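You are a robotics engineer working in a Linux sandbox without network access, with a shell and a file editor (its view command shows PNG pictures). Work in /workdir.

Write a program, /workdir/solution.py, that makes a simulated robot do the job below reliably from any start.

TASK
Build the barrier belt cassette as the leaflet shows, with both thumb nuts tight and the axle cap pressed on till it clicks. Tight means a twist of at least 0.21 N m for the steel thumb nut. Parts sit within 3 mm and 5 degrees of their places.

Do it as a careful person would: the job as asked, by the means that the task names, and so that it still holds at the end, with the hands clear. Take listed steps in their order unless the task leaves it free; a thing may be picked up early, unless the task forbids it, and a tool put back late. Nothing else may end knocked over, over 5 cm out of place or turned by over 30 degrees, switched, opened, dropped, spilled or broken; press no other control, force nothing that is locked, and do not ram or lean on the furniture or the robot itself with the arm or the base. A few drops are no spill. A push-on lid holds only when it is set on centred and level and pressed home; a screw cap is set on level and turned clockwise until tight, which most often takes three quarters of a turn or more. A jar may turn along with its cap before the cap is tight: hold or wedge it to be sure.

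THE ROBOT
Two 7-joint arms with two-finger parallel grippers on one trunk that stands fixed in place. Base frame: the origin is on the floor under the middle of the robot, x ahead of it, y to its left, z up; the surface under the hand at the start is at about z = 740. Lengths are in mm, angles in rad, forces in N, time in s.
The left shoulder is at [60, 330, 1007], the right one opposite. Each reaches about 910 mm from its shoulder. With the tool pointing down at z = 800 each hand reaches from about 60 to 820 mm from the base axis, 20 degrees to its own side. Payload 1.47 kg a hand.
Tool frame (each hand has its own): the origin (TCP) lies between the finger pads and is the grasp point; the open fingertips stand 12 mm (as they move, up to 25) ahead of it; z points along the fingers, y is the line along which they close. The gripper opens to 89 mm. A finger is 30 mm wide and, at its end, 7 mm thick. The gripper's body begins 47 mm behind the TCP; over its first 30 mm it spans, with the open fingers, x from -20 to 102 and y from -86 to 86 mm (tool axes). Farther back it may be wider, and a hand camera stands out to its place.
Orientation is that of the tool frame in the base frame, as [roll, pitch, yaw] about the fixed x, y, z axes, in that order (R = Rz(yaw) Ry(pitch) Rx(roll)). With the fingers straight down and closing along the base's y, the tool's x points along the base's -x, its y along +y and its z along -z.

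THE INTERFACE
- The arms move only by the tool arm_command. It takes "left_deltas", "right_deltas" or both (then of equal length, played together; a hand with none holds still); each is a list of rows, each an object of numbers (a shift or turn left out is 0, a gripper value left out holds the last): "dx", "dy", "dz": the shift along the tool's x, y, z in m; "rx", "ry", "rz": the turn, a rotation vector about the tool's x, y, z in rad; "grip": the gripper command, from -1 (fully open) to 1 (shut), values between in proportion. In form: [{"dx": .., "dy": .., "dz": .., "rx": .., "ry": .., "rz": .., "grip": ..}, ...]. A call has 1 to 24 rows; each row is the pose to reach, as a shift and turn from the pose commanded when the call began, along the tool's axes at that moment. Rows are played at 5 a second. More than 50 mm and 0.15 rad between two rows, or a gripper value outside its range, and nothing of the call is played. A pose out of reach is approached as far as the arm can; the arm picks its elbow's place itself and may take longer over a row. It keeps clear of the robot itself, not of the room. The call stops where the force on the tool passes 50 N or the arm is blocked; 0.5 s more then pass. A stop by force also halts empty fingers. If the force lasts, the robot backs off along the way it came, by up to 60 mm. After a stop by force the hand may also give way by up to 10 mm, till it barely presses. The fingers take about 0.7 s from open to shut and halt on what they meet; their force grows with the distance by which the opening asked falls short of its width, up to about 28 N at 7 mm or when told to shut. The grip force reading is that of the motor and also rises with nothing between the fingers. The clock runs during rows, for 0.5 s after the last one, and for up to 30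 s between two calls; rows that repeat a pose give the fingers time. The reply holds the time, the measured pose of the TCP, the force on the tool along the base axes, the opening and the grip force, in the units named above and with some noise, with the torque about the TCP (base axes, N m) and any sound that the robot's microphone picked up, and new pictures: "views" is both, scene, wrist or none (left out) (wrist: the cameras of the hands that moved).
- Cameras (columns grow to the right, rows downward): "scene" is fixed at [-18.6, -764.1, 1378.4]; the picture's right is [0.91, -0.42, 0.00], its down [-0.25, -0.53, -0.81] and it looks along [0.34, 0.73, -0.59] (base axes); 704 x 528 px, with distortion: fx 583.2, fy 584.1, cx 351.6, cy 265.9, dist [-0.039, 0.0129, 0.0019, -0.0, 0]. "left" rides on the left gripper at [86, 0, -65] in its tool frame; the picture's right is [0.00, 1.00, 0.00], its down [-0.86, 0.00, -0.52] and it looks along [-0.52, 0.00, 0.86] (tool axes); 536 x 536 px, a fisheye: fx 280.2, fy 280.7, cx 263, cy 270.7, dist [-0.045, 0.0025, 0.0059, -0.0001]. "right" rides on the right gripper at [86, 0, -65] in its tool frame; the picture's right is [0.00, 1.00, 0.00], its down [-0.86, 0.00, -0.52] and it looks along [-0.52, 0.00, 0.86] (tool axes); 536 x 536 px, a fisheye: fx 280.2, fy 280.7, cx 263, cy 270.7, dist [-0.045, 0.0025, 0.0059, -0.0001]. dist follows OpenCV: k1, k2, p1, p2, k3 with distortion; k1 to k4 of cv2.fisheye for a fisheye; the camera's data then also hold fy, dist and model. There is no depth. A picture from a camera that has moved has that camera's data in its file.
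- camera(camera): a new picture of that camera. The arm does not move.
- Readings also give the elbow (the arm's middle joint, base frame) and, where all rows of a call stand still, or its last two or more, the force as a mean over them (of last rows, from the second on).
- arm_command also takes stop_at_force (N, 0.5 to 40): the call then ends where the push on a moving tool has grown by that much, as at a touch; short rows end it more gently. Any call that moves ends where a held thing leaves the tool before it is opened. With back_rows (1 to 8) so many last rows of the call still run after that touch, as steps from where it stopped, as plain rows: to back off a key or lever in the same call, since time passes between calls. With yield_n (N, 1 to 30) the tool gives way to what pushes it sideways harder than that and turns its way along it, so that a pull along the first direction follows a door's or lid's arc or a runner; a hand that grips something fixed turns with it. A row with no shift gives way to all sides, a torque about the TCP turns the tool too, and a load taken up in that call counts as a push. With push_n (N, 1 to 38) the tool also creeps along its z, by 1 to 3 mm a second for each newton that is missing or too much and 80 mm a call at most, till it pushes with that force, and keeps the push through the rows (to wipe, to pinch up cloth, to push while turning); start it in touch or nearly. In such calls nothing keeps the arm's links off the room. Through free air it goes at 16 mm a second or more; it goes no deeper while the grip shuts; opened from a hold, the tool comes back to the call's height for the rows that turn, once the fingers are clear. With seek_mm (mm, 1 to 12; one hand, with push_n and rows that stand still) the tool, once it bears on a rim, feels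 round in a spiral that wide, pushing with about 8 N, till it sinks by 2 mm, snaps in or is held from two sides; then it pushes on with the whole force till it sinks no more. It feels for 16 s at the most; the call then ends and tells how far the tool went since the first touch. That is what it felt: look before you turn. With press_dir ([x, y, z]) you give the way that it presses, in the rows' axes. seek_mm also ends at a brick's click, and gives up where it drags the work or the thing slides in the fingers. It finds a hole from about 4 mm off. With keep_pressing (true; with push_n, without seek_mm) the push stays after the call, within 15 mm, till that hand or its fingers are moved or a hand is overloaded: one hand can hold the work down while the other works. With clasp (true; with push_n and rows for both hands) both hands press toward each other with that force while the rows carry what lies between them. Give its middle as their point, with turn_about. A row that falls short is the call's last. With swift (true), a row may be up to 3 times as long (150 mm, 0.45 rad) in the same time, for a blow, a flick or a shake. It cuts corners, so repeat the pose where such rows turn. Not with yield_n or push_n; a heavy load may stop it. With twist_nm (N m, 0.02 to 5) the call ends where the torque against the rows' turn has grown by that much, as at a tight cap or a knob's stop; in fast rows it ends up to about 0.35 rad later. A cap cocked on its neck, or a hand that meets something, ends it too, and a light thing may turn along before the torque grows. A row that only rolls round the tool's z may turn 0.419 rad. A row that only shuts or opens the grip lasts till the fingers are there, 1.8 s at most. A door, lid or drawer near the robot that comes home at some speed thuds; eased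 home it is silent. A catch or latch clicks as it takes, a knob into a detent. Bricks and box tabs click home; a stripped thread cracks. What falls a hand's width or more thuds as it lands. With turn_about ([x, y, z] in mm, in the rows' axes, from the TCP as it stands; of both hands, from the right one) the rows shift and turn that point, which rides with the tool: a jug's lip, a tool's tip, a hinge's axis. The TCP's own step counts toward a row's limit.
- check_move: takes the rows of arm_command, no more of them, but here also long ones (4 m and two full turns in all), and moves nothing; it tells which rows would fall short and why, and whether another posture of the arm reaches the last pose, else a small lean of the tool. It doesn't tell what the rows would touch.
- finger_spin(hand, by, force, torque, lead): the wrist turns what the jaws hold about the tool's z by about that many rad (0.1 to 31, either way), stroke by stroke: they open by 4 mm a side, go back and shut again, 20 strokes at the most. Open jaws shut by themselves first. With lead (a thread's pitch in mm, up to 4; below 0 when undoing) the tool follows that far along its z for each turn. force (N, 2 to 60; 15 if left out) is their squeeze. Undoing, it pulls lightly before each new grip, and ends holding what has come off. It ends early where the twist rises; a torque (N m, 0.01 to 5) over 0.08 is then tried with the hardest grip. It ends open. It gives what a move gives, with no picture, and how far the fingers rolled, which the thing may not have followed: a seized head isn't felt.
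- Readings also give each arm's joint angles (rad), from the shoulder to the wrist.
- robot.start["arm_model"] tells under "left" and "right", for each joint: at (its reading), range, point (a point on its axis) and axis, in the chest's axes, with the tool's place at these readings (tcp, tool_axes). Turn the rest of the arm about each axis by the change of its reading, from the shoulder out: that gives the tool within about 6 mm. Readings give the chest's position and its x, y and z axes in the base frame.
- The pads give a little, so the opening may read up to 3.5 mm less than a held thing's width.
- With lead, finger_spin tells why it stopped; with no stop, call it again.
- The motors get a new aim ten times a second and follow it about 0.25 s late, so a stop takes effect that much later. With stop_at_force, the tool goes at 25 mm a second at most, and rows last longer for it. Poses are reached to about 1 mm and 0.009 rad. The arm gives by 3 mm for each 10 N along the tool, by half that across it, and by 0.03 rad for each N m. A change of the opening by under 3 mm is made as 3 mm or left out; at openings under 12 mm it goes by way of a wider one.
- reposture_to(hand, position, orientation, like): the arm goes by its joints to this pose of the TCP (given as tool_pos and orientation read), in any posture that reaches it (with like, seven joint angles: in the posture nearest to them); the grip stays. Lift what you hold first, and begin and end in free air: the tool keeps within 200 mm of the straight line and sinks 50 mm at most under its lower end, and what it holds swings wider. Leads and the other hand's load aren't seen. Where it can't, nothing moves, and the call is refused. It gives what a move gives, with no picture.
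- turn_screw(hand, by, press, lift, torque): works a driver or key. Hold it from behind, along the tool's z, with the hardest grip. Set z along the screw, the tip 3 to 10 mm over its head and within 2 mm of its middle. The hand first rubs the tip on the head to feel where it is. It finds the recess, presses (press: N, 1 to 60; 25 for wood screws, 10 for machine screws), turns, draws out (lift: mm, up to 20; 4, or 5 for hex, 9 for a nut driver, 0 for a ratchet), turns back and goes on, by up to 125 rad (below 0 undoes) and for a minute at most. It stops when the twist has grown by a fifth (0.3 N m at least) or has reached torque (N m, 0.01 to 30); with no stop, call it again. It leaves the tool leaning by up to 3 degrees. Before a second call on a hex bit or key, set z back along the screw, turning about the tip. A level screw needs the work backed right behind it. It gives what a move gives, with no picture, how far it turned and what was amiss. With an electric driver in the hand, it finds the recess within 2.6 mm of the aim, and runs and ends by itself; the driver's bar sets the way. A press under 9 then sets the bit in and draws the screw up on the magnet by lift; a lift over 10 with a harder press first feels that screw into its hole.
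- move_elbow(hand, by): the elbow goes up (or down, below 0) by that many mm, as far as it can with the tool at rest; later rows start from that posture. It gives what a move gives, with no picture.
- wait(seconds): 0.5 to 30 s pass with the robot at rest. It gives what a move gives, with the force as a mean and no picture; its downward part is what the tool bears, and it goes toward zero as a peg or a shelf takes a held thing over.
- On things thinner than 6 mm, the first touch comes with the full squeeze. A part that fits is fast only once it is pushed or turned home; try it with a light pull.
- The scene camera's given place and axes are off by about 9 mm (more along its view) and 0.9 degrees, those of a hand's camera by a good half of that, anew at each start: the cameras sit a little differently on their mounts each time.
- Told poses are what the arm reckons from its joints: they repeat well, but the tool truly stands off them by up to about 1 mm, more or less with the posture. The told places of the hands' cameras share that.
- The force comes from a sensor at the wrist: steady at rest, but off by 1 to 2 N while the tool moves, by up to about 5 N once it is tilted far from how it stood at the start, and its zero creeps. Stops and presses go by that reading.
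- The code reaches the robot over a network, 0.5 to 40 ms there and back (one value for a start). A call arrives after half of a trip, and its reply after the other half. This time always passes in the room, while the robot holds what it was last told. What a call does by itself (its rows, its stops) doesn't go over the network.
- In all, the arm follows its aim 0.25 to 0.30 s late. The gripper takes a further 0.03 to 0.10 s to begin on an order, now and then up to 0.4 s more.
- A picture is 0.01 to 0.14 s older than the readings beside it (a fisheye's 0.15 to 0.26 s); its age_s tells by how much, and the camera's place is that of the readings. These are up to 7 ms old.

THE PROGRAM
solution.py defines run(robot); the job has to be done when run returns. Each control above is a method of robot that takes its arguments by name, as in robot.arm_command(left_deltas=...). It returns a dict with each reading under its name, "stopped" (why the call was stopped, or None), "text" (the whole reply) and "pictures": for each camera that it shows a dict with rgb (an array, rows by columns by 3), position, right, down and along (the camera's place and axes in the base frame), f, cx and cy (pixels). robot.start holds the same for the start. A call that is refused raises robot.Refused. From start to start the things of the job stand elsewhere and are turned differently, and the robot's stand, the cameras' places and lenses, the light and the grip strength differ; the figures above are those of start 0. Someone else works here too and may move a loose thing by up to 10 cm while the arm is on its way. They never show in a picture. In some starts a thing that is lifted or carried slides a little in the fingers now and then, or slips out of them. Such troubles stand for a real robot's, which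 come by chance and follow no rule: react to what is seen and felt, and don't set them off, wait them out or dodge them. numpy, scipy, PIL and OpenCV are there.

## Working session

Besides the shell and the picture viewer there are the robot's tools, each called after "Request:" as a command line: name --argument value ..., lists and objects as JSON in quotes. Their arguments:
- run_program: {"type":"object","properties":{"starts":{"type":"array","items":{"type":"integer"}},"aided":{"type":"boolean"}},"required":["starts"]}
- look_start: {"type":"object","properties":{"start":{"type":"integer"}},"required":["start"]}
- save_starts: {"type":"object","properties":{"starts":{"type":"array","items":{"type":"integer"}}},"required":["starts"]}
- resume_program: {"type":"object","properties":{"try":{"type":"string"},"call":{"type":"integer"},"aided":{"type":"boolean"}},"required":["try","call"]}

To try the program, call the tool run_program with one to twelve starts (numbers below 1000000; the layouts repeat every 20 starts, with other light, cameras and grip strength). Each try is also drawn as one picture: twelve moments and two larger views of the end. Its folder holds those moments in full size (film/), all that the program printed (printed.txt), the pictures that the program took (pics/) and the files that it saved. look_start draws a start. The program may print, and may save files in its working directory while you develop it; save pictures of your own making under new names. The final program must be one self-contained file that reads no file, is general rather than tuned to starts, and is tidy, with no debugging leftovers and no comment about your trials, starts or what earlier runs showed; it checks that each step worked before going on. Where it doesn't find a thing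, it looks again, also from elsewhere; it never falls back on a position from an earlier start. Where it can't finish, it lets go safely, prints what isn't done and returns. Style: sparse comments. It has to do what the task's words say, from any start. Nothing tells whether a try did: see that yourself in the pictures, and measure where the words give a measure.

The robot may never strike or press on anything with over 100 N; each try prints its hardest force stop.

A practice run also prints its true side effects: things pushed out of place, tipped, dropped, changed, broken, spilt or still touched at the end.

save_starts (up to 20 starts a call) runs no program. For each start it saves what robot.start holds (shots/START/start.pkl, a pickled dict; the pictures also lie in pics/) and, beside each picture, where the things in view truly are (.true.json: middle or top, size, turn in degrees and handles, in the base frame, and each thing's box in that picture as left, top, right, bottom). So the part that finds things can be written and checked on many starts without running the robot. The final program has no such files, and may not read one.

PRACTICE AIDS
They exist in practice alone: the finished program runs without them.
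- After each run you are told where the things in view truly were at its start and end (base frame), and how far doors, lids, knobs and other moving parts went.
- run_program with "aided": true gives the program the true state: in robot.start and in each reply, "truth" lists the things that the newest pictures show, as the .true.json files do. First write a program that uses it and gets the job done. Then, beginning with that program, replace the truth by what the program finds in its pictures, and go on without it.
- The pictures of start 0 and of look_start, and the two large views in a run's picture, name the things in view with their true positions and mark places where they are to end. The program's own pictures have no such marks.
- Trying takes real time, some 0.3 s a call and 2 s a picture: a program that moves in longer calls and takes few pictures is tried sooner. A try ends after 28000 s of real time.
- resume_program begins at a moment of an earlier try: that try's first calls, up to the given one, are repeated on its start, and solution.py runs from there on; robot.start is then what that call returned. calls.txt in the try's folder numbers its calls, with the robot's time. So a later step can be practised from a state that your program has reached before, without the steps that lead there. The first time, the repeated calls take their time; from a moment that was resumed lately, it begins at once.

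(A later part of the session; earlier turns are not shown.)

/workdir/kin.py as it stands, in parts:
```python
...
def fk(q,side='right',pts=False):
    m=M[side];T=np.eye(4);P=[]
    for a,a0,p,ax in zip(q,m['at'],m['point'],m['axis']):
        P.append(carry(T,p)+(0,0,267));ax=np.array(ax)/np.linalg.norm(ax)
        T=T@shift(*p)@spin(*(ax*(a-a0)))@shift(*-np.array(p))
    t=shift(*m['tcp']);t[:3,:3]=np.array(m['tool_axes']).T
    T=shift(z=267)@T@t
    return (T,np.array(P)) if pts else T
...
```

```bash
cd /workdir && cat src/e_job.py
```

```text
# The job

TRAVEL = 165.0
OPEN, LET_GO = 10.0, 6.0
SURVEY = {'right': [(380, -470), (560, -400), (560, -150), (380, -150)], 'left': [(380, 300), (560, 300), (470, 100)]}
FEEL = [(0, 0)] + [tuple(point[:2]) for radius in (0.9, 1.8) for point in ring(radius, 0, 4)]
TAPS = [(0, 0), (0, 0), (0.6, 0), (-0.6, 0), (0, 0.6), (0, -0.6), (1.2, 0), (-1.2, 0)] + FEEL[1:5]


def turns_of(pose, kind):
    count = KINDS[kind].turns
    return [pose @ spin(z=turn * TURN / count) for turn in range(count)]


@dataclass
class Move:
    """One part on its way: seat is in the base's frame, held is the part's pose in the tool's."""
    arm: Arm
    step: Step
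    hold: Hold
    thing: Thing
    seat: np.ndarray
    held: np.ndarray = None

    @property
    def holding(self):
        return self.held is not None and abs(self.arm.gap - self.hold.width) < 2.5


class Job:
    def __init__(self, robot):
        readings = dict(robot.start)
        self.arms = [Arm(robot, side, readings) for side in ('right', 'left')]
        self.bench, self.busy, self.misses = Bench(), None, []

    def use(self, arm):
        if self.busy not in (None, arm):
            self.busy.rise(260)
            self.busy.park()
        self.busy = arm

    # Looking round

    def scan(self, arm):
        self.use(arm)
        views = []
        for x, y in SURVEY[arm.side]:
            arm.swing(camera_over(x, y, -arm.sign * TURN / 4, 375))
            views.append(arm.look())
        return views

    def orbit(self, arm, centre, height=300):
        """Views of a place from all round."""
        views = []
        for roll, lower in ((60, 0), (140, 35), (220, 0), (300, 35))[::arm.sign]:
            arm.go(camera_over(*centre[:2, 3], arm.bearing(centre) + deg(roll), height - lower) @ shift(x=20))
            views.append(arm.look())
        return views

    def vantage(self, arm, pose):
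        """The place nearest to a pose over which an arm can turn its hand freely."""
        tall = self.bench.clutter[self.bench.clutter[:, 2] > 170, :2]
        for share in np.linspace(0, 1, 16):
            spot = shift(*pose[:2, 3] * (1 - share) + share * np.array([400, 150 * arm.sign]))
            if 230 < arm.reach(spot @ DOWN) < 600 and np.hypot(*(tall - spot[:2, 3]).T).min() > 125:
                break
        return spot

    def survey(self):
        bench, views, close = self.bench, [], []
        for arm in self.arms:
            arm.park()
        for arm in self.arms:
            wide = self.scan(arm)
            if bench.base is None:
                finds = [candidates(view, bench.built, shift(440, -50), 250, np.arange(72) * TURN / 72, 3, 1)[0]
                         for view in wide]
                bench.base = max(finds, key=lambda find: find[1])[0]
            around = self.orbit(arm, bench.base)
            bench.base, support = calibrate(around, wide, bench.built, bench.base)
            log('calibrated', arm.side, six_of(arm.mount) * (1, 1, 1, 100, 100, 100), bench.base, support)  #DEV
            if support < 0.5:
                raise Failed('the base was not found')
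            views, close = views + wide, close + around
        bench.register(views)
        bench.map_clutter(views + close)
        for arm in self.arms:
            while arm.aside < 530 and np.hypot(*(bench.clutter[:, :2] - (400, (arm.aside + 25) * arm.sign)).T).min() > 90:
                arm.aside += 25
        log('aside', [arm.aside for arm in self.arms])  #DEV

    def look_over(self, arm, pose):
        self.use(arm)
        arm.rise(260)
        arm.swing(camera_over(*pose[:2, 3], arm.bearing(pose) - arm.sign * TURN / 4, 375))
        arm.set_gap(FULL_GAP)
        view = arm.look()
        self.bench.follow_base(view)
        self.bench.register([view])
        log('  looked over', [(thing.kind, thing.pose[:2, 3].round(), round(float(thing.merit), 1)) for thing in self.bench.things if apart(thing.pose, pose) < 200])  #DEV

    # Planning

    def best_turn(self, arm, poses, hold, play, others):
        """Of poses in which a part looks the same, the one that suits the hand best, and its rating."""
        def rating(pose):
            tool = pose @ hold.tool
            margin, reach = np.degrees(np.pi - abs(arm.roll(tool) - np.pi)), arm.reach(tool)
            twist = 0.2 * max(0, (100 if reach < 260 else 60) - margin) + 2 * max(0, 12 - margin)
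            stretch = 0.3 * max(0, reach - 620, 240 - reach) + max(0, 185 - reach)
            misses = sum(25 + 75 * (tool[:3, 0] @ miss[:3, 0] > 0.9)
                         for other, miss in self.misses if other is arm and apart(tool, miss) < 15)
            return self.bench.room(tool, (hold.width, hold.width + play), others) - twist - stretch - misses
        return max(((rating(pose), pose) for pose in poses), key=lambda pair: pair[0])

    def plan(self):
        """The best choice of arm, part and hold for the next step; the two pads go in either order."""
        bench, plans = self.bench, []
        for arm, step in product(self.arms, [step for step in bench.todo if step.hold] or bench.todo[:1]):
            seats = turns_of(bench.base @ step.seat, step.kind)[:1 if step.hold else None]
            for hold in [step.hold] if step.hold else KINDS[step.kind].holds:
                at_seat, seat = self.best_turn(arm, seats, hold, LET_GO, [] if step.hold else [(bench.built, bench.base)])
                for thing in bench.stock(step.kind):
                    at_part, pose = self.best_turn(arm, turns_of(thing.pose, step.kind), hold, OPEN, bench.around(thing))
                    rating = 2 * at_seat + at_part + 5 * (arm is self.busy) + 30 * min(thing.merit, 1.1)
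                    rating -= 0.3 * max(0, -arm.sign * pose[1, 3] - 20)
                    plans.append((rating, pose, Move(arm, step, hold, thing, inverse(bench.base) @ seat)))
        rating, pose, move = max(plans, key=lambda plan: plan[0])
        move.thing.pose = pose
        log('  rating', rating, 'clearance', min(clearance(pose @ move.hold.tool, move.hold.width + OPEN, points) for points in [bench.clutter] + [carry(p, s.cloud) for s, p in bench.around(move.thing)]))  #DEV
        return move

    # Picking up

    def pick(self, move):
        arm, hold, thing = move.arm, move.hold, move.thing
        self.use(arm)
        arm.rise(TRAVEL + 45)
        arm.swing(at_height(thing.pose @ hold.tool, TRAVEL + 45))
        arm.set_gap(hold.width + OPEN)
        reach_in = thing.shape.height - hold.tool[2, 3] + tip_reach(hold.width)
        if not self.bench.follow(thing, arm.look()):
            raise Failed('it is no longer there')
        if not arm.go(raised(thing.pose @ hold.tool, reach_in + 14), step=10, stop_at_force=6):
            raise Failed('the way to it is blocked')
        if not self.bench.follow(thing, arm.look()):
            raise Failed('it is no longer there')
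        tool = thing.pose @ hold.tool
        if not arm.go(raised(tool, reach_in + 5), tool, step=4, stop_at_force=5):
            raise Failed('the fingers met something')
        arm.set_gap(0)
        move.held = nudge(six_of(inverse(arm.pose) @ tool) * (1, 0, 1, 0, 1, 0)) @ inverse(hold.tool)
        log('  gripped', arm.gap, arm.read('contact_force'))  #DEV
        if not move.holding:
            raise Failed('the grip missed')
        lifted = arm.go(raised(arm.aim, 30), step=10) and arm.go(raised(tool, TRAVEL - thing.pose[2, 3]))
        if not (lifted and move.holding):
            raise Failed('it did not come up')

    # Fitting

    def over_seat(self, move, height, x=0.0, y=0.0):
        return self.bench.base @ at_height(move.seat, height) @ inverse(move.held) @ shift(x, y)

    def level(self, move):
        """The height of the held part's foot."""
        return (inverse(self.bench.base) @ move.arm.pose @ move.held)[2, 3]

    def take_aim(self, move):
        """Looks straight down on the cassette, with the part held beside it."""
        arm, bench, kind = move.arm, self.bench, move.step.kind
        goal = self.over_seat(move, TRAVEL)
        spot = goal.copy()
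        spot[:2, 3] = (flat(*bench.base[:2, 3], yaw_of(goal)) @ shift(x=95 if kind == 'lid' else 80))[:2, 3]
        if not arm.go(arm.rolled(spot, arm.roll(goal))) or not move.holding:
            raise Failed('it did not get to the cassette')
        view = arm.look()
        move.held = bench.follow_held(view, kind, move.held)
        if not bench.follow_base(view, [(SHAPES[kind], view.hand @ move.held)]):
            raise Failed('the base is out of sight')

    def descend(self, move, height, aside=0.0):
        arm = move.arm
        if not (arm.go(self.over_seat(move, TRAVEL, aside), self.over_seat(move, AXLE_TOP + 6, aside))
                and arm.go(self.over_seat(move, height, aside), step=5, stop_at_force=5)):
            raise Failed('the way down is blocked')

    def tap_in(self, move):
        """Taps a pad down till it finds its pocket, lightly so that it doesn't turn in the fingers."""
        arm, rim = move.arm, move.step.entry
        self.descend(move, rim + 15, aside=-3)
        free = arm.torque
        free_force = arm.force  #DEV
        if not arm.go(self.over_seat(move, rim + 9, -1.5), self.over_seat(move, rim + 4), step=3, stop_at_force=6):
            raise Failed('the way down is blocked')
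        for x, y in TAPS:
            arm.go(self.over_seat(move, rim + 8, x, y), self.over_seat(move, rim + 4, x, y))
            arm.resync()
            view = arm.look()
            self.bench.follow_seat(view, move.seat, [(SHAPES['pad'], view.hand @ move.held)])
            hover, rubbing = arm.force, (arm.torque - free)[1]
            if abs(rubbing) > 0.12:
                # Lean the palm away from the rod that it rubs on.
                move.held = move.held @ spin(*move.hold.tool[:3, 1] * deg(-0.4) * np.sign(rubbing))
            rows = [self.over_seat(move, rim + 1.2, x, y)]
            torque = arm.torque  #DEV
            for depth in (1.2, 2.4, 3.6):
                arm.play(rows + [self.over_seat(move, rim - depth, x, y)] * 2)
                rows = []
                log('  tap', x, y, depth, (inverse(self.bench.base @ move.seat) @ arm.pose @ move.held)[:3, 3] @ spin(z=yaw_of(move.hold.tool))[:3, :3] * (-1, 1, 1), 'hover', hover - free_force, rubbing, 'F', arm.force - hover, 'T', arm.torque - torque)  #DEV
                if hover[2] - arm.force[2] > 2:
                    break
            if not move.holding:
                raise Failed('it slipped')
            if self.level(move) < rim - 1.3:
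                arm.look()  #DEV
                return
        raise Failed('it does not go in')

    def feed_on(self, move):
        """Sets a part on its rod or into its slot, feeling round if it sticks, and lets it down."""
        arm, (kind, seat, entry, _) = move.arm, move.step
        self.descend(move, entry + 4)
        inside = max(entry - {'nut': 2, 'cap': 2}.get(kind, 7), seat[2, 3] + 0.5)
        for x, y in FEEL:
            arm.go(self.over_seat(move, entry + 3, x, y))
            free = arm.go(self.over_seat(move, min(inside, entry - 4), x, y), step=1.5, stop_at_force=7)
            log('  enter', x, y, free, self.level(move), arm.force, arm.read('torque'))  #DEV
            if not move.holding:
                raise Failed('it slipped')
            if self.level(move) < inside + 1.2:
                break
        else:
            raise Failed('it does not go in')
        if kind in ('nut', 'cap'):
            return
        # The palm must stay above the axle, so the lowest rings slide the rest of the way.
        bottom = max(seat[2, 3] - 2, AXLE_TOP + 5 - 47 - move.hold.tool[2, 3] if kind in ('bush', 'drum') else 0)
        free = arm.go(self.over_seat(move, min(bottom + 6, inside), x, y), step=5, stop_at_force=9) and \
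            arm.go(self.over_seat(move, bottom, x, y), step=1.5, stop_at_force=6)
        log('  lowered', free, self.level(move), bottom, arm.force)  #DEV
        if self.level(move) > bottom + 4.5:
            raise Failed('it sticks on the way down')

    def insert(self, move):
        for _ in range(3):
            try:
                self.take_aim(move)
                return self.tap_in(move) if move.step.kind == 'pad' else self.feed_on(move)
            except Failed as trouble:
                log('  trouble', trouble, move.arm.pose, move.arm.gap, move.arm.force)  #DEV
                move.arm.look()  #DEV
                if not move.holding:
                    raise
                if self.level(move) < TRAVEL - 5:
                    move.arm.go(raised(move.arm.aim, TRAVEL - self.level(move)), step=5, stop_at_force=12)
        raise Failed('it does not go in')

    def tighten(self, move):
        arm = move.arm
        for _ in range(6):
            reply = arm.call('finger_spin', hand=arm.side, by=31, force=15, torque=0.27, lead=1.25)
            arm.resync()
            log('  spun', inverse(self.bench.base) @ arm.pose @ move.held, arm.gap)  #DEV
            if 'torque asked' in reply['text']:
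                return
        raise Failed('it does not get tight')

    def press(self, move):
        arm = move.arm
        arm.set_gap(move.hold.width + LET_GO)
        arm.go(raised(arm.aim, 20))
        arm.set_gap(0)
        arm.go(raised(arm.aim, -25), step=2, stop_at_force=4)
        log('  touch', arm.pose)  #DEV
        arm.play([arm.aim] * 14, push_n=38, yield_n=5)
        log('  pressed', arm.pose, arm.read('contact_force'))  #DEV
        arm.go(raised(arm.aim, 25))

    def let_go(self, move):
        arm = move.arm
        move.held = None
        arm.set_gap(max(arm.gap, move.hold.width + LET_GO))
        if not arm.go(at_height(arm.aim, max(AXLE_TOP + 45, arm.aim[2, 3] + 40)), step=5, stop_at_force=8):
            raise Failed('the hand caught on the cassette')

    def seated(self, step, view):
        bench, shape = self.bench, SHAPES[step.kind]
        bench.follow_base(view, [(shape, bench.base @ step.seat)])
        seat, others = bench.base @ step.seat, [(bench.built, bench.base)]
        pose, support = refine(view, shape, seat, others, (0.6, 0.6, 0.03, 2))
        colour = colour_match(view, Shape([], [], spots=shape.spots[:1]), pose, others)
        log('  seated', inverse(seat) @ pose, support, colour)  #DEV
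        return support > 0.4 and colour > 0.4 and abs(pose[2, 3] - seat[2, 3]) < 4

    def fit_part(self, move):
        self.pick(move)
        self.insert(move)
        if move.step.kind == 'nut':
            self.tighten(move)
        if move.step.kind == 'cap':
            self.press(move)
        self.let_go(move)
        if not self.seated(move.step, move.arm.look()):
            raise Failed('it is not in its place')

    def do_next(self):
        bench, self.misses = self.bench, []
        for _ in range(5):
            move = self.plan()
            log(len(STEPS) - len(bench.todo), move.step.kind, move.step.seat[:2, 3], move.arm.side, move.thing.pose, 'rolls', np.degrees([move.arm.roll(move.thing.pose @ move.hold.tool), move.arm.roll(bench.base @ move.seat @ move.hold.tool)]).round(), move.arm.readings['time_s'])  #DEV
            try:
                self.fit_part(move)
                break
            except Failed as trouble:
                log('  TROUBLE', trouble, move.arm.pose, move.arm.gap, move.arm.read('contact_force'))  #DEV
                move.arm.look()  #DEV
                if move.holding or str(trouble) in ('it is not in its place',):
                    raise
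                if move.held is None:
                    self.misses.append((move.arm, move.thing.pose @ move.hold.tool))
                where = move.thing.pose if move.held is None else move.arm.pose
                move.arm.set_gap(move.hold.width + OPEN)
                bench.things.remove(move.thing)
                self.look_over(move.arm, where)
        else:
            raise Failed('no more tries')
        bench.things.remove(move.thing)
        bench.built += SHAPES[move.step.kind].moved(move.step.seat)
        bench.todo = [step for step in bench.todo if step is not move.step]
```

```bash
cd /workdir && cat src/dev.py src/dev_gather.py lab.py kin.py; ls runs | tail -30
```

```text
import pickle, base64, zlib, traceback
np.set_printoptions(precision=2, suppress=True, linewidth=200)
CALLS = [0]


def log(*items):
    out = []
    for i in items:
        if isinstance(i, np.ndarray) and i.shape == (4, 4):
            out.append('(%.1f %.1f %.1f @%.1f)' % (*i[:3, 3], np.degrees(yaw_of(i))))
        elif isinstance(i, (float, np.floating)):
            out.append('%.2f' % i)
        else:
            out.append(str(i))
    with open('log.txt', 'a') as f:
        f.write('[%d] ' % CALLS[0] + ' '.join(out) + '\n')


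_call, _view = Arm.call, View.__init__


def call(self, name, **arguments):
    CALLS[0] += 1
    reply = _call(self, name, **arguments)
    import re
    with open('texts.txt', 'a') as f:
        f.write(''.join(re.sub(r'-?[0-9.]+', '#', l)[:200] + '\n' for l in reply['text'].split('\n') if not l.startswith(('left_', 'right_', 'chest', 'time_s', 'head pan')) and name != 'camera'))
    if name == 'camera' and reply.get('truth'):
        with open('truth.txt', 'a') as f:
            f.write(repr((CALLS[0], reply['truth'])) + '\n')
    if name != 'camera':
        text = ' '.join(l for l in reply['text'].split('\n') if not l.startswith(('left_', 'right_', 'chest', 'time_s', 'head pan', 'stops so far')) and 'joints allow' not in l and 'by as much as was asked; the comm' not in l)
        if text.strip(): log('    >', name, text[:300].replace('; the commanded pose is now the measured one', ''))
    for t in reply.get('truth') or []:
        if np.linalg.norm(np.subtract(t['centre'], self.read('tool_pos'))) < 80 and self.pose[2, 3] > 150 and t['foot_top_z'][0] > 860: log('    true', t['name'], t['centre'], t['foot_top_z'], 'yaw', t['yaw'], 'tilt', t['tilt'])
    with open('trace.txt', 'a') as f:
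        f.write('%d %s %s t%.1f %s gap %.1f F %s T %s %s\n' % (CALLS[0], self.side, name, self.readings['time_s'], self.pose[:3, 3], self.gap, self.read('contact_force'), self.read('torque'), self.read('joint angles')))
    return reply


def view(self, picture, arm):
    with open('views.txt', 'a') as f:
        f.write(repr((CALLS[0], arm.side, arm.gap, arm.pose.tolist(), arm.mount.tolist())) + '\n')
    _view(self, picture, arm)


Arm.call, View.__init__ = call, view


def dump(job):
    b = job.bench
    state = dict(calls=CALLS[0], mounts=[(a.mount, a.aside) for a in job.arms], busy=job.arms.index(job.busy), base=b.base,
                 done=len(STEPS) - len(b.todo), left=[i for i, t in enumerate(STEPS) if any(t is u for u in b.todo)], things=[(t.kind, t.pose, t.merit) for t in b.things], clutter=b.clutter.astype(np.int16))
    pickle.dump(state, open('state%02d.pkl' % state['done'], 'wb'))


def load(job, text):
    s, b = pickle.loads(zlib.decompress(base64.b64decode(text))), job.bench
    CALLS[0] = s['calls']
    for a, m in zip(job.arms, s['mounts']):
        a.mount, a.aside = m
    job.busy, b.base, b.clutter = job.arms[s['busy']], s['base'], s['clutter'].astype(float)
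    b.things = [Thing(*t) for t in s['things']]
    b.todo = [STEPS[i] for i in s['left']]
    for i, step in enumerate(STEPS):
        if i not in s['left']:
            b.built += SHAPES[step.kind].moved(step.seat)


def run(robot):
    job = Job(robot)
    try:
        if STATE:
            load(job, STATE)
        else:
            job.survey()
        while True:
            dump(job)
            if not job.bench.todo or len(STEPS) - len(job.bench.todo) >= UNTIL:
                break
            job.do_next()
    except Exception:
        log(traceback.format_exc()[-700:])
        print('FAILED')


def run(robot):
    job = Job(robot)
    job.survey()
    bench = job.bench
    rng = np.random.default_rng(int(robot.start['left_tool_pos'][0] * 10))
    cases = []
    for kind in rng.permutation(['pad', 'bush', 'roller', 'pillar', 'panel', 'nut', 'cap', 'spool']):
        try:
            step = [s for s in STEPS if s.kind == kind][0]
            bench.todo = [step]
            move = job.plan()
            arm = move.arm
            job.pick(move)
            start = arm.aim
            goal = job.over_seat(move, TRAVEL)
            share = rng.choice([0, 0.25, 0.5, 0.7, 0.9])
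            spot = start.copy()
            spot[:2, 3] += share * (goal - start)[:2, 3]
            arm.go(spot @ spin(y=rng.choice([0.03, -0.1, 0.5, -0.5])))
            arm.set_gap(move.hold.width + 8)
            bench.things.remove(move.thing)
            arm.set_gap(FULL_GAP)
            arm.go(at_height(spot, 260))
            first = CALLS[0]
            job.orbit(arm, job.vantage(arm, spot), 330)
            cases.append(dict(kind=str(kind), calls=(first, CALLS[0]), spot=spot, base=bench.base, things=[(t.kind, t.pose) for t in bench.things], clutter=bench.clutter.astype(np.int16)))
            pickle.dump(cases, open('cases.pkl', 'wb'))
            arm.go(arm.rolled(arm.aim, np.pi))
        except Exception:
            log(traceback.format_exc()[-300:])
            job.busy.set_gap(50)
            job.busy.rise(260)
import glob,os,json,time,pickle
exec(''.join(open(f'/workdir/src/{n}.py').read() for n in ('a_core','b_shapes','b_vision','c_arm','d_bench')))
from geo import save
TRUTH=json.load(open('/workdir/truth20.json'))
NOM=shift(86,0,-65);NOM[:3,:3]=Rotation.from_matrix(np.array([[0,1,0],[-.8548,0,-.5189],[-.5189,0,.8548]]).T).as_matrix()
class FakeArm:
    def __init__(s,side): s.side=side;s.mount=np.eye(4);s.gap=88.8;s.pose=np.eye(4)
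def views(folder,gap=88.8):
    arms={k:FakeArm(k) for k in ('left','right')};out={'left':[],'right':[]}
    for f in sorted(glob.glob(folder+'/pics/*.png')):
        n=os.path.basename(f)[:-4];side=n.split('_')[1]
        if side=='scene' or n.startswith('000'): continue
        p=json.load(open(f[:-4]+'.json'));p['rgb']=cv2.imread(f)[...,::-1]
        v=View(p,arms[side]);v.hand=v.told@inverse(NOM);v.name=n;out[side].append(v)
    return out
def truth(start,name): return [flat(t['centre'][0],t['centre'][1],deg(t['yaw']),t['foot_top_z'][0]-740) for t in TRUTH[str(start%20)] if t['name'].endswith(name)]
def show(v,things,s=3,box=None,pad=12):
    P=[]
    for shape,pose in things:
        e=shape.edges(carry(inverse(pose),v.eye[:3,3]));p=carry(pose,e[:,:3]);P.append(v.project(p[v.shows(p,things)]))
    uv=np.vstack(P) if P else np.zeros((0,2))
    if box is None: box=np.r_[np.maximum(uv.min(0)-pad,0),np.minimum(uv.max(0)+pad,535)].astype(int)
    box=np.array(box)
    im=cv2.resize(v.image[box[1]:box[3],box[0]:box[2]].clip(0,255).astype(np.uint8),None,fx=s,fy=s,interpolation=cv2.INTER_CUBIC)
    for p in uv: cv2.circle(im,tuple(int(a) for a in ((p-box[:2]+.5)*s-.5)*16),16,(255,0,255),-1,cv2.LINE_AA,4)
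    return im
def tile(ims,name='v/c1.png',cols=4,size=None):
    if size: ims=[cv2.resize(i,None,fx=size/max(i.shape[:2]),fy=size/max(i.shape[:2]),interpolation=cv2.INTER_AREA) for i in ims]
    h=max(i.shape[0] for i in ims);w=max(i.shape[1] for i in ims)
    ims=[np.pad(i,((0,h-i.shape[0]),(0,w-i.shape[1]),(0,0))) for i in ims]
    while len(ims)%cols: ims.append(ims[0]*0)
    save('/workdir/'+name,np.vstack([np.hstack(ims[i:i+cols]) for i in range(0,len(ims),cols)]))
np.set_printoptions(precision=2,suppress=True,linewidth=160)
def run_views(run):
    folder=sorted(glob.glob(f'/workdir/runs/{run}*'))[0]
    meta=[eval(l) for l in open(folder+'/views.txt')]
    files=[f for f in sorted(glob.glob(folder+'/pics/*.png')) if not os.path.basename(f).startswith('000')][-len(meta):]
    out={}
    for (call,side,gap,pose,mount),f in zip(meta,files):
        a=FakeArm(side);a.gap=gap;a.pose=np.array(pose);a.mount=np.array(mount)
        p=json.load(open(f[:-4]+'.json'));p['rgb']=cv2.imread(f)[...,::-1]
        try: out[call]=View(p,a)
        except Failed: print('no table',call)
    return out
def pic(v,box=(0,0,536,536),s=1): return show(v,[],s,box)
def built(n):
    b=SHAPES['base']
    for st in STEPS[:n]: b=b+SHAPES[st.kind].moved(st.seat)
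    return b
def ringfit(vs,x,y,r,z,solid):
    sh=Shape([solid],[ring(r,z,24)])
    pl=lambda v: shift(x+v[0],y+v[1],v[2])@np.diag([1+v[3]/r,1+v[3]/r,1,1])
    val,sup=fit([Sighting(v,sh,pl) for v in vs],(2,2,2,1),(2,1.5,1.5,1.5))
    print('   r %.2f z %.2f at %.2f %.2f'%(r+val[3],z+val[2],x+val[0],y+val[1]),sup)
from lab import *
from scipy.optimize import least_squares
M=pickle.load(open('shots/0/start.pkl','rb'))['arm_model']
def fk(q,side='right',pts=False):
    m=M[side];T=np.eye(4);P=[]
    for a,a0,p,ax in zip(q,m['at'],m['point'],m['axis']):
        P.append(carry(T,p)+(0,0,267));ax=np.array(ax)/np.linalg.norm(ax)
        T=T@shift(*p)@spin(*(ax*(a-a0)))@shift(*-np.array(p))
    t=shift(*m['tcp']);t[:3,:3]=np.array(m['tool_axes']).T
    T=shift(z=267)@T@t
    return (T,np.array(P)) if pts else T
def ik(T,q0,side='right',w=1e-3):
    r=np.array(M[side]['range'])
    s=least_squares(lambda q:np.r_[six_of(inverse(T)@fk(q,side))*(1,1,1,200,200,200),w*(q-q0)],np.clip(q0,r[:,0]+.02,r[:,1]-.02),bounds=(r[:,0]+.01,r[:,1]-.01))
    return s.x,np.linalg.norm(s.fun[:6])
if __name__=='__main__':
    T,P=fk([0.77,-2.02,-1.46,3.16,-1.35,1.84,-0.29],pts=True);print(T[:3,3],P,np.linalg.norm(P[4]-P[0]))
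    for s in range(20):
        o=[]
        for t in TRUTH[str(s)]:
            d=[np.hypot(t['centre'][0]-60,t['centre'][1]-y) for y in (-330,330)]
            if min(d)<235: o.append((t['name'].split()[-1],t['centre'][:2],int(min(d))))
        print(s,o)
    for d in (160,180,200,220,240):
        for z in (25,55,100):
            q,e=ik(flat(60+d,-330,np.pi,z)@DOWN,np.array([0,-1,0,2.9,0,1.3,0.]));print(d,z,q,round(e,1))
017_start8
017_start9
018_start10
018_start11
018_start12
018_start13
018_start14
018_start15
018_start16
018_start3
018_start4
018_start7
019_start11
019_start12
019_start16
019_start18
019_start19
019_start24
019_start4
019_start44
019_start7
019_start9
020_start0
020_start1
020_start13
020_start15
020_start2
020_start5
020_start6
020_start8
```

View /workdir/start0/pics/000_scene.png

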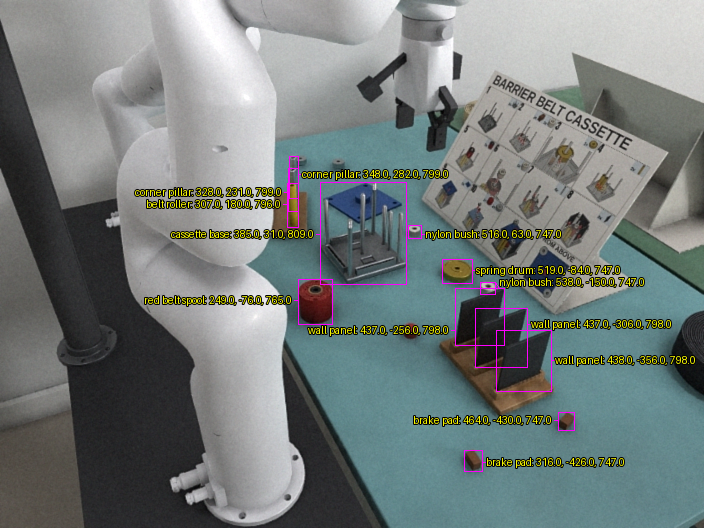

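```bash
cd /workdir && cat runs/020_*/texts.txt | sort | uniq -c | sort -rn | head -40; ./lg 020_start1 200 | tail -15; ./lg 020_start15 200 | tail -15
```

```text
    863 right joints allow a turn about the tool's z of: [#, #]
    636 left joints allow a turn about the tool's z of: [#, #]
    253 stops so far: #
    253 hardest press of base, trunk or arm so far: # N
     48 heard: thud
      3 the left forearm leant on something, up to # N
      2 stopped in row # (left hand): the arm was blocked (forearm on something outside); the commanded pose is now the measured one
      2 right hand out of reach, approached as far as the arm can: row # (row #: the arm is stretched; short by # mm and # rad)
      2 heard: thud, thud
      1 stopped in row # (right hand): the held thing left the tool; the commanded pose is now the measured one
      1 stopped in row # (left hand): the force on the tool changed by as much as was asked; the commanded pose now lies on the row's line, as far along as the tool got
      1 stopped (left hand): the arm was blocked; the commanded pose is now the measured one
[185]   follow (508.5 -246.1 0.0 @75.0) 0.97 1.00
[188]   follow (508.5 -246.4 0.1 @75.0) 0.94 1.00
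[190]   gripped 23.80 [ 0.1  0.4 -0.1]
[192]     true nylon bush [508.0, -246.0, 912.0] [905.0, 920.0] yaw -114.00 tilt 0
[193]     true nylon bush [507.0, -36.0, 915.0] [902.0, 927.0] yaw -115.00 tilt 28
[194]     > arm_command heard: thud
[210]   rating 145.82 clearance 36.67
[215]   follow (360.8 48.8 -0.0 @30.0) 0.91 0.74
[218]   follow (360.9 48.9 -0.2 @30.0) 0.82 0.48
[220]   gripped 55.40 [-0.2 -0.3  1.4]
[224]     > arm_command heard: thud
[239]   rating 138.38 clearance 17.85
[243]   follow (328.0 265.3 12.0 @60.0) 0.88 1.00
[246]   follow (328.4 265.1 12.1 @60.0) 0.88 1.00
[248]   gripped 15.60 [-0.2 -0.1  0.2]
[162]     > arm_command heard: thud
[177]   rating 133.38 clearance 22.82
[182]   follow (417.2 208.7 12.0 @45.0) 0.79 1.00
[185]   follow (417.5 209.2 12.0 @45.0) 0.88 1.00
[187]   gripped 14.80 [0.3 0.6 0.3]
[191]     > arm_command heard: thud
[206]   rating 165.18 clearance 12.73
[210]   follow (535.9 -8.4 0.0 @60.0) 1.00 1.00
[213]   follow (536.0 -7.8 0.2 @60.0) 1.00 1.00
[215]   gripped 29.50 [0.3 0.5 0.3]
[219]     > arm_command heard: thud
[234]   rating 145.82 clearance 17.70
[240]   follow (592.4 -196.4 -0.1 @105.0) 0.91 0.64
[243]   follow (592.0 -196.0 -0.4 @105.0) 0.82 0.66
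[245]   gripped 55.40 [-0.3  0.1  0.6]
```

```bash
cd /workdir && grep -n "leant\|blocked\|out of reach\|left the tool" runs/020_*/log.txt | cut -c1-220; tail -3 runs/020_start1/trace.txt | cut -c1-200; tail -5 runs/020_start1/calls.txt | cut -c1-200; cat runs/020_start1/printed.txt | tail; ls runs/020_start1
```

```text
runs/020_start1/log.txt:8:[63]     > arm_command stopped in row 4 (right hand): the held thing left the tool
runs/020_start15/log.txt:12:[84]     > arm_command right hand out of reach, approached as far as the arm can: row 18 (row 18: the arm is stretched; short by 21.0 mm and 0.122 rad)
runs/020_start15/log.txt:19:    raise Failed('the way to it is blocked')
runs/020_start15/log.txt:20:<run_path>.Failed: the way to it is blocked
runs/020_start15/log.txt:22:[90]     > arm_command right hand out of reach, approached as far as the arm can: row 4 (row 4: the arm is stretched; short by 8.0 mm and 0.0 rad)
runs/020_start2/log.txt:19:[113]     > reposture_to the left forearm leant on something, up to 35 N hardest press of base, trunk or arm so far: 31 N stopped (left hand): the arm was blocked
runs/020_start2/log.txt:23:[117]     > arm_command the left forearm leant on something, up to 55 N hardest press of base, trunk or arm so far: 53 N stopped in row 7 (left hand): the arm was blocked (forearm on something 
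runs/020_start2/log.txt:29:    raise Failed('the way to it is blocked')
runs/020_start2/log.txt:30:<run_path>.Failed: the way to it is blocked
runs/020_start6/log.txt:15:[95]     > arm_command the left forearm leant on something, up to 71 N hardest press of base, trunk or arm so far: 71 N stopped in row 6 (left hand): the arm was blocked (forearm on something o
265 left arm_command t416.4 [396.8  57.3 230.1] gap 88.9 F [-0.4  0.1 -0.1] T [-0.02 -0.06  0.02] [ 0.39 -0.12  0.28  2.16  0.04  1.1   2.2 ]
266 left camera t416.4 [396.8  57.3 230.1] gap 88.9 F [-0.4  0.1 -0.1] T [-0.02 -0.06  0.02] [ 0.39 -0.12  0.28  2.16  0.04  1.1   2.2 ]
267 left arm_command t420.7 [396.9  57.4 230.1] gap 88.9 F [-0.1  0.1 -0.2] T [-0.01 -0.03  0.02] [ 0.5  -0.12  0.17  2.16  0.02  1.1  -0.02]
263 412.6 s camera
264 415.6 s arm_command
265 416.4 s arm_command
266 416.4 s camera
267 420.7 s arm_command
calls.txt
cases.pkl
film
film.png
log.txt
pics
printed.txt
solution.py
texts.txt
trace.txt
truth.txt
views.txt
```

```bash
cd /workdir && grep -n "^1\(0[5-9]\|1[0-9]\|2[0-2]\) " runs/020_start2/trace.txt | cut -c1-190; sed -n 14,34p runs/020_start2/log.txt | cut -c1-200; grep -n "^\(8[6-9]\|9[0-7]\) " runs/020_start6/trace.txt | cut -c1-190;  sed -n 8,18p runs/020_start6/log.txt | cut -c1-200
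```

```text
105:105 right arm_command t174.6 [ 278.8 -180.5  229.7] gap 88.9 F [ 0.2 -0.2  0.4] T [0.04 0.03 0.01] [-0.03 -0.86  0.5   2.64  0.39  1.32  0.47]
106:106 right arm_command t175.4 [ 278.9 -180.5  229.8] gap 88.9 F [ 0.3 -0.2  0.6] T [0.04 0.04 0.  ] [-0.03 -0.86  0.5   2.64  0.39  1.32  0.47]
107:107 right camera t175.4 [ 278.9 -180.5  229.8] gap 88.9 F [ 0.3 -0.2  0.6] T [0.04 0.04 0.  ] [-0.03 -0.86  0.5   2.64  0.39  1.32  0.47]
108:108 right arm_command t178.4 [ 348.1 -131.8  264.9] gap 88.9 F [ 0.4 -0.3  0.4] T [0.05 0.06 0.  ] [-0.53 -0.75  0.87  2.31  0.56  1.41  1.73]
109:109 right arm_command t179.2 [ 348.  -131.9  265. ] gap 88.9 F [ 0.3 -0.3  0.4] T [0.06 0.05 0.  ] [-0.53 -0.76  0.87  2.31  0.56  1.41  1.73]
110:110 right camera t179.2 [ 348.  -131.9  265. ] gap 88.9 F [ 0.3 -0.3  0.4] T [0.06 0.05 0.  ] [-0.53 -0.76  0.87  2.31  0.56  1.41  1.73]
111:111 right arm_command t183.6 [ 347.6 -132.3  265.1] gap 88.9 F [ 0.2 -0.1  0.6] T [0.02 0.03 0.  ] [-0.03 -0.51  0.53  2.34  0.26  1.26 -0.24]
112:112 right reposture_to t185.6 [ 389.2 -481.5  399.9] gap 88.9 F [ 0.2 -0.3  0.4] T [0.04 0.03 0.  ] [-0.4  -0.36 -0.03  1.9   0.    1.6  -0.43]
113:113 left reposture_to t188.1 [352.5 194.6 291. ] gap 88.9 F [0.1 0.1 0.2] T [-0.02  0.01  0.01] [ 0.41 -0.53  0.02  2.35 -0.    1.33 -0.6 ]
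114:114 left arm_command t190.6 [352.  195.6 291. ] gap 26.1 F [ 0.3 -0.3  0.1] T [0.05 0.05 0.01] [ 0.41 -0.53  0.02  2.35 -0.    1.33 -0.61]
115:115 left arm_command t191.3 [351.9 195.5 291. ] gap 26.1 F [ 0.1 -0.1  0. ] T [0.02 0.02 0.01] [ 0.41 -0.53  0.02  2.35 -0.    1.33 -0.61]
116:116 left camera t191.3 [351.9 195.5 291. ] gap 26.1 F [ 0.1 -0.1  0. ] T [0.02 0.02 0.01] [ 0.41 -0.53  0.02  2.35 -0.    1.33 -0.61]
117:117 left arm_command t195.4 [322.3 169.7 250.5] gap 26.1 F [ 0.  -0.2  0.1] T [0.03 0.   0.01] [ 0.42 -0.58  0.11  2.49  0.05  1.23 -0.76]
118:118 left arm_command t196.5 [322.2 169.6 250.5] gap 49.9 F [ 0.1 -0.1  0.1] T [0.02 0.03 0.01] [ 0.42 -0.58  0.11  2.49  0.05  1.23 -0.76]
119:119 left arm_command t197.5 [321.9 170.  260.4] gap 49.9 F [ 0.1 -0.1  0. ] T [0.01 0.02 0.01] [ 0.42 -0.59  0.11  2.47  0.05  1.26 -0.76]
120:120 left reposture_to t199.9 [454.5 164.6 210.2] gap 49.9 F [-0.1  0.2 -0.3] T [-0.03  0.    0.01] [ 0.5  -0.12 -0.1   2.22 -0.01  1.04 -1.95]
121:121 left arm_command t201.2 [454.5 164.6 210.2] gap 38.6 F [-0.1  0.1 -0.1] T [-0.02  0.    0.01] [ 0.5  -0.12 -0.1   2.22 -0.01  1.04 -1.95]
122:122 left arm_command t202.0 [454.5 164.6 210.2] gap 38.6 F [ 0.1  0.3 -0.3] T [-0.05  0.02  0.01] [ 0.5  -0.12 -0.1   2.22 -0.01  1.04 -1.95]
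[91]   gripped 23.00 [ 0.2 -0.2  0.7]
[93]     true nylon bush [338.0, -546.0, 912.0] [905.0, 919.0] yaw -72.00 tilt 0
[94]     true nylon bush [344.0, -196.0, 912.0] [904.0, 921.0] yaw -72.00 tilt 6
[95]     > arm_command heard: thud
[111]   rating 133.38 clearance 17.45
[113]     > reposture_to the left forearm leant on something, up to 35 N hardest press of base, trunk or arm so far: 31 N stopped (left hand): the arm was blocked
[114]     > arm_command hardest press of base, trunk or arm so far: 31 N
[115]     > arm_command hardest press of base, trunk or arm so far: 31 N
[116]   follow (244.1 101.1 12.0 @75.0) 0.79 1.00
[117]     > arm_command the left forearm leant on something, up to 55 N hardest press of base, trunk or arm so far: 53 N stopped in row 7 (left hand): the arm was blocked (forearm on something outside
[117] Traceback (most recent call last):
  File "solution.py", line 1258, in run
    job.pick(move)
    ~~~~~~~~^^^^^^
  File "solution.py", line 969, in pick
    raise Failed('the way to it is blocked')
<run_path>.Failed: the way to it is blocked

[118]     > arm_command hardest press of base, trunk or arm so far: 53 N
[119]     > arm_command hardest press of base, trunk or arm so far: 53 N
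[119]   rating 165.18 clearance 27.12
86:86 left arm_command t143.0 [336.3 333.7 210.1] gap 38.8 F [0.1 0.  0.3] T [-0.01  0.02 -0.01] [ 0.48 -0.74 -0.43  2.66 -0.31  1.2  -1.03]
87:87 left camera t143.0 [336.3 333.7 210.1] gap 38.8 F [0.1 0.  0.3] T [-0.01  0.02 -0.01] [ 0.48 -0.74 -0.43  2.66 -0.31  1.2  -1.03]
88:88 left arm_command t150.1 [335.4 333.2  55.2] gap 38.8 F [ 0.1 -0.2  0.3] T [0.02 0.02 0.  ] [ 0.49 -0.35 -0.59  2.92 -0.38  0.54 -1.05]
89:89 left arm_command t150.8 [335.5 333.1  55.3] gap 38.8 F [ 0.2 -0.3  0.3] T [ 0.03  0.03 -0.01] [ 0.49 -0.35 -0.59  2.92 -0.38  0.54 -1.05]
90:90 left camera t150.8 [335.5 333.1  55.3] gap 38.8 F [ 0.2 -0.3  0.3] T [ 0.03  0.03 -0.01] [ 0.49 -0.35 -0.59  2.92 -0.38  0.54 -1.05]
91:91 left arm_command t153.3 [335.7 332.3  27.9] gap 38.8 F [ 0.1 -0.1  0.3] T [0.01 0.02 0.  ] [ 0.54 -0.2  -0.64  2.93 -0.32  0.39 -1.1 ]
92:92 left arm_command t154.5 [335.7 332.3  27.9] gap 29.3 F [ 0.1 -0.1  0.6] T [0.01 0.02 0.01] [ 0.54 -0.2  -0.64  2.93 -0.32  0.39 -1.1 ]
93:93 left arm_command t155.9 [335.8 332.3  58.2] gap 29.3 F [ 0.2  0.  -0.3] T [-0.01  0.03  0.  ] [ 0.49 -0.36 -0.59  2.92 -0.38  0.56 -1.06]
94:94 left arm_command t157.4 [335.  332.4 192.4] gap 29.3 F [ 0.1 -0.1 -0.3] T [ 0.02  0.02 -0.01] [ 0.48 -0.74 -0.45  2.71 -0.33  1.14 -1.03]
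95:95 left arm_command t160.5 [300.8 174.4 190.8] gap 29.3 F [-0.2 -0.4  1.3] T [0.22 0.   0.03] [ 0.66 -0.97 -0.36  2.99  0.11  0.77 -0.96]
96:96 left arm_command t161.6 [300.9 174.3 190.9] gap 37.2 F [-0.1 -0.5  1.9] T [0.23 0.01 0.03] [ 0.66 -0.97 -0.36  2.99  0.11  0.77 -0.96]
97:97 left arm_command t163.0 [300.9 174.3 190.9] gap 88.5 F [ 0.  -0.5  1.9] T [0.22 0.02 0.02] [ 0.66 -0.97 -0.36  2.99  0.11  0.77 -0.96]
[64]     true red belt spool [541.0, -149.0, 930.0] [905.0, 955.0] yaw 8.00 tilt 0
[65]     true red belt spool [533.0, -136.0, 934.0] [895.0, 973.0] yaw 10.00 tilt 29
[66]     > arm_command heard: thud
[82]   rating 160.18 clearance 20.95
[87]   follow (335.4 332.9 0.0 @105.0) 1.00 1.00
[90]   follow (335.1 332.8 0.1 @105.0) 1.00 1.00
[92]   gripped 29.30 [ 0.1 -0.1  0.6]
[95]     > arm_command the left forearm leant on something, up to 71 N hardest press of base, trunk or arm so far: 71 N stopped in row 6 (left hand): the arm was blocked (forearm on something outside)
[96]     > arm_command hardest press of base, trunk or arm so far: 71 N
[97]     > arm_command hardest press of base, trunk or arm so far: 71 N
[98]     > arm_command hardest press of base, trunk or arm so far: 71 N
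```

View /workdir/runs/020_start6/film.png

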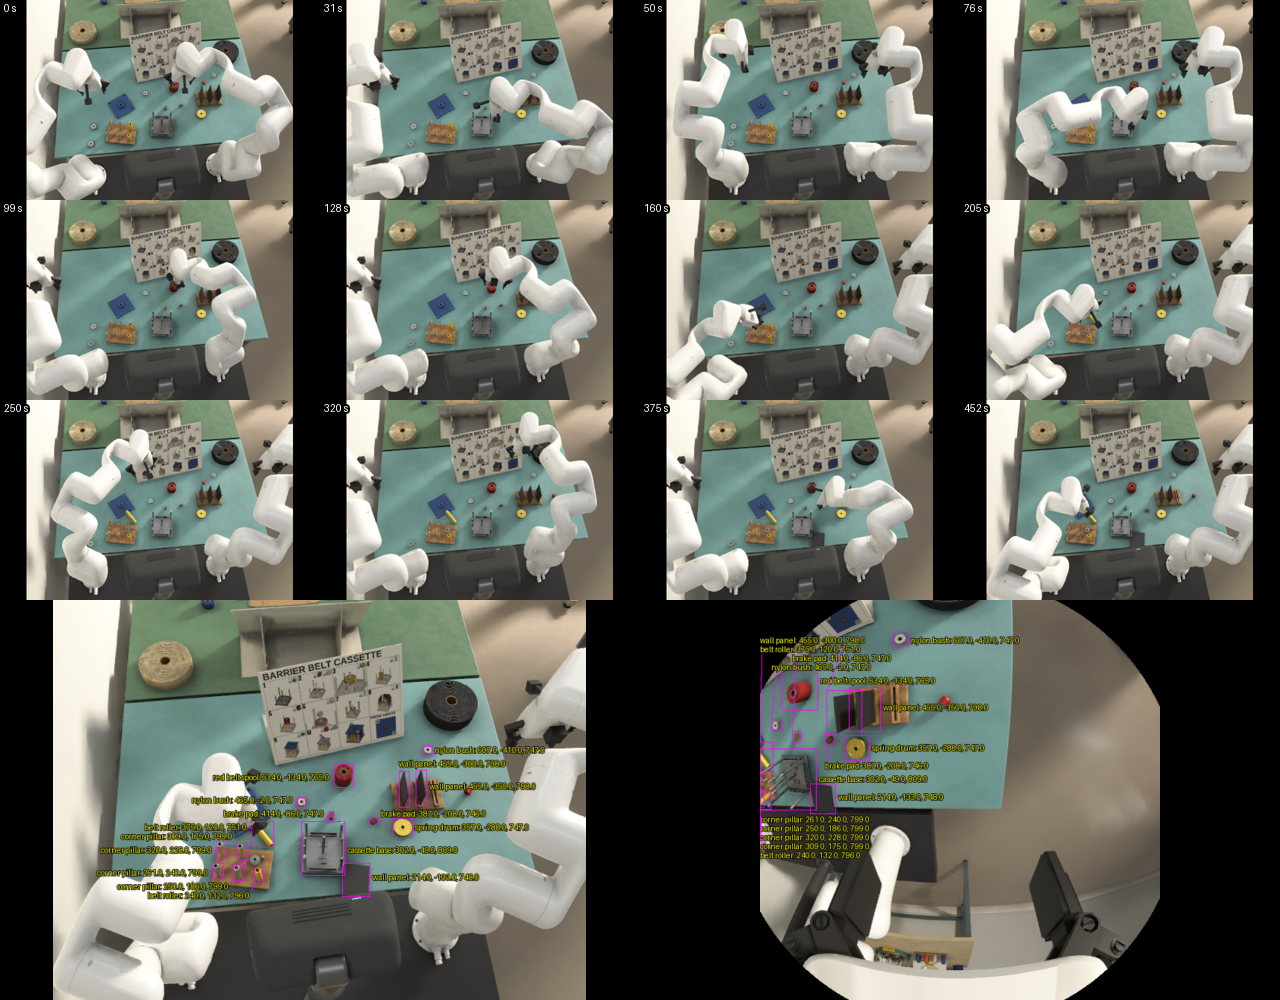

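```bash
cd /workdir && grep -l "leant" runs/*/log.txt; grep -h "leant" runs/01*/log.txt | cut -c1-150 | head; cat > t23.py <<'E'
from kin import *
for q in ([0.41,-0.53,0.02,2.35,0,1.33,-0.6],[0.42,-0.58,0.11,2.49,0.05,1.23,-0.76],[0.66,-0.97,-0.36,2.99,0.11,0.77,-0.96],[0.48,-0.74,-0.45,2.71,-0.33,1.14,-1.03]):
    T,P=fk(q,'left',True);print(T[:3,3],'\n',P.round())
E
python3 t23.py
```

```text
runs/020_start2/log.txt
runs/020_start6/log.txt
[353.01 196.33 289.52] 
 [[ 60. 330. 267.]
 [ 60. 330. 267.]
 [-76. 389. 520.]
 [-35. 370. 546.]
 [285. 225. 537.]
 [285. 225. 537.]
 [354. 194. 439.]]
[324.25 170.58 252.1 ] 
 [[ 60. 330. 267.]
 [ 60. 330. 267.]
 [-87. 396. 512.]
 [-49. 372. 541.]
 [256. 204. 499.]
 [256. 204. 499.]
 [323. 169. 402.]]
[299.93 173.29 190.57] 
 [[  60.  330.  267.]
 [  60.  330.  267.]
 [-131.  478.  433.]
 [ -98.  476.  473.]
 [ 197.  305.  387.]
 [ 197.  305.  387.]
 [ 280.  241.  323.]]
[335.18 334.76 192.48] 
 [[  60.  330.  267.]
 [  60.  330.  267.]
 [-115.  421.  483.]
 [ -74.  425.  515.]
 [ 262.  355.  439.]
 [ 262.  355.  439.]
 [ 335.  335.  342.]]
```

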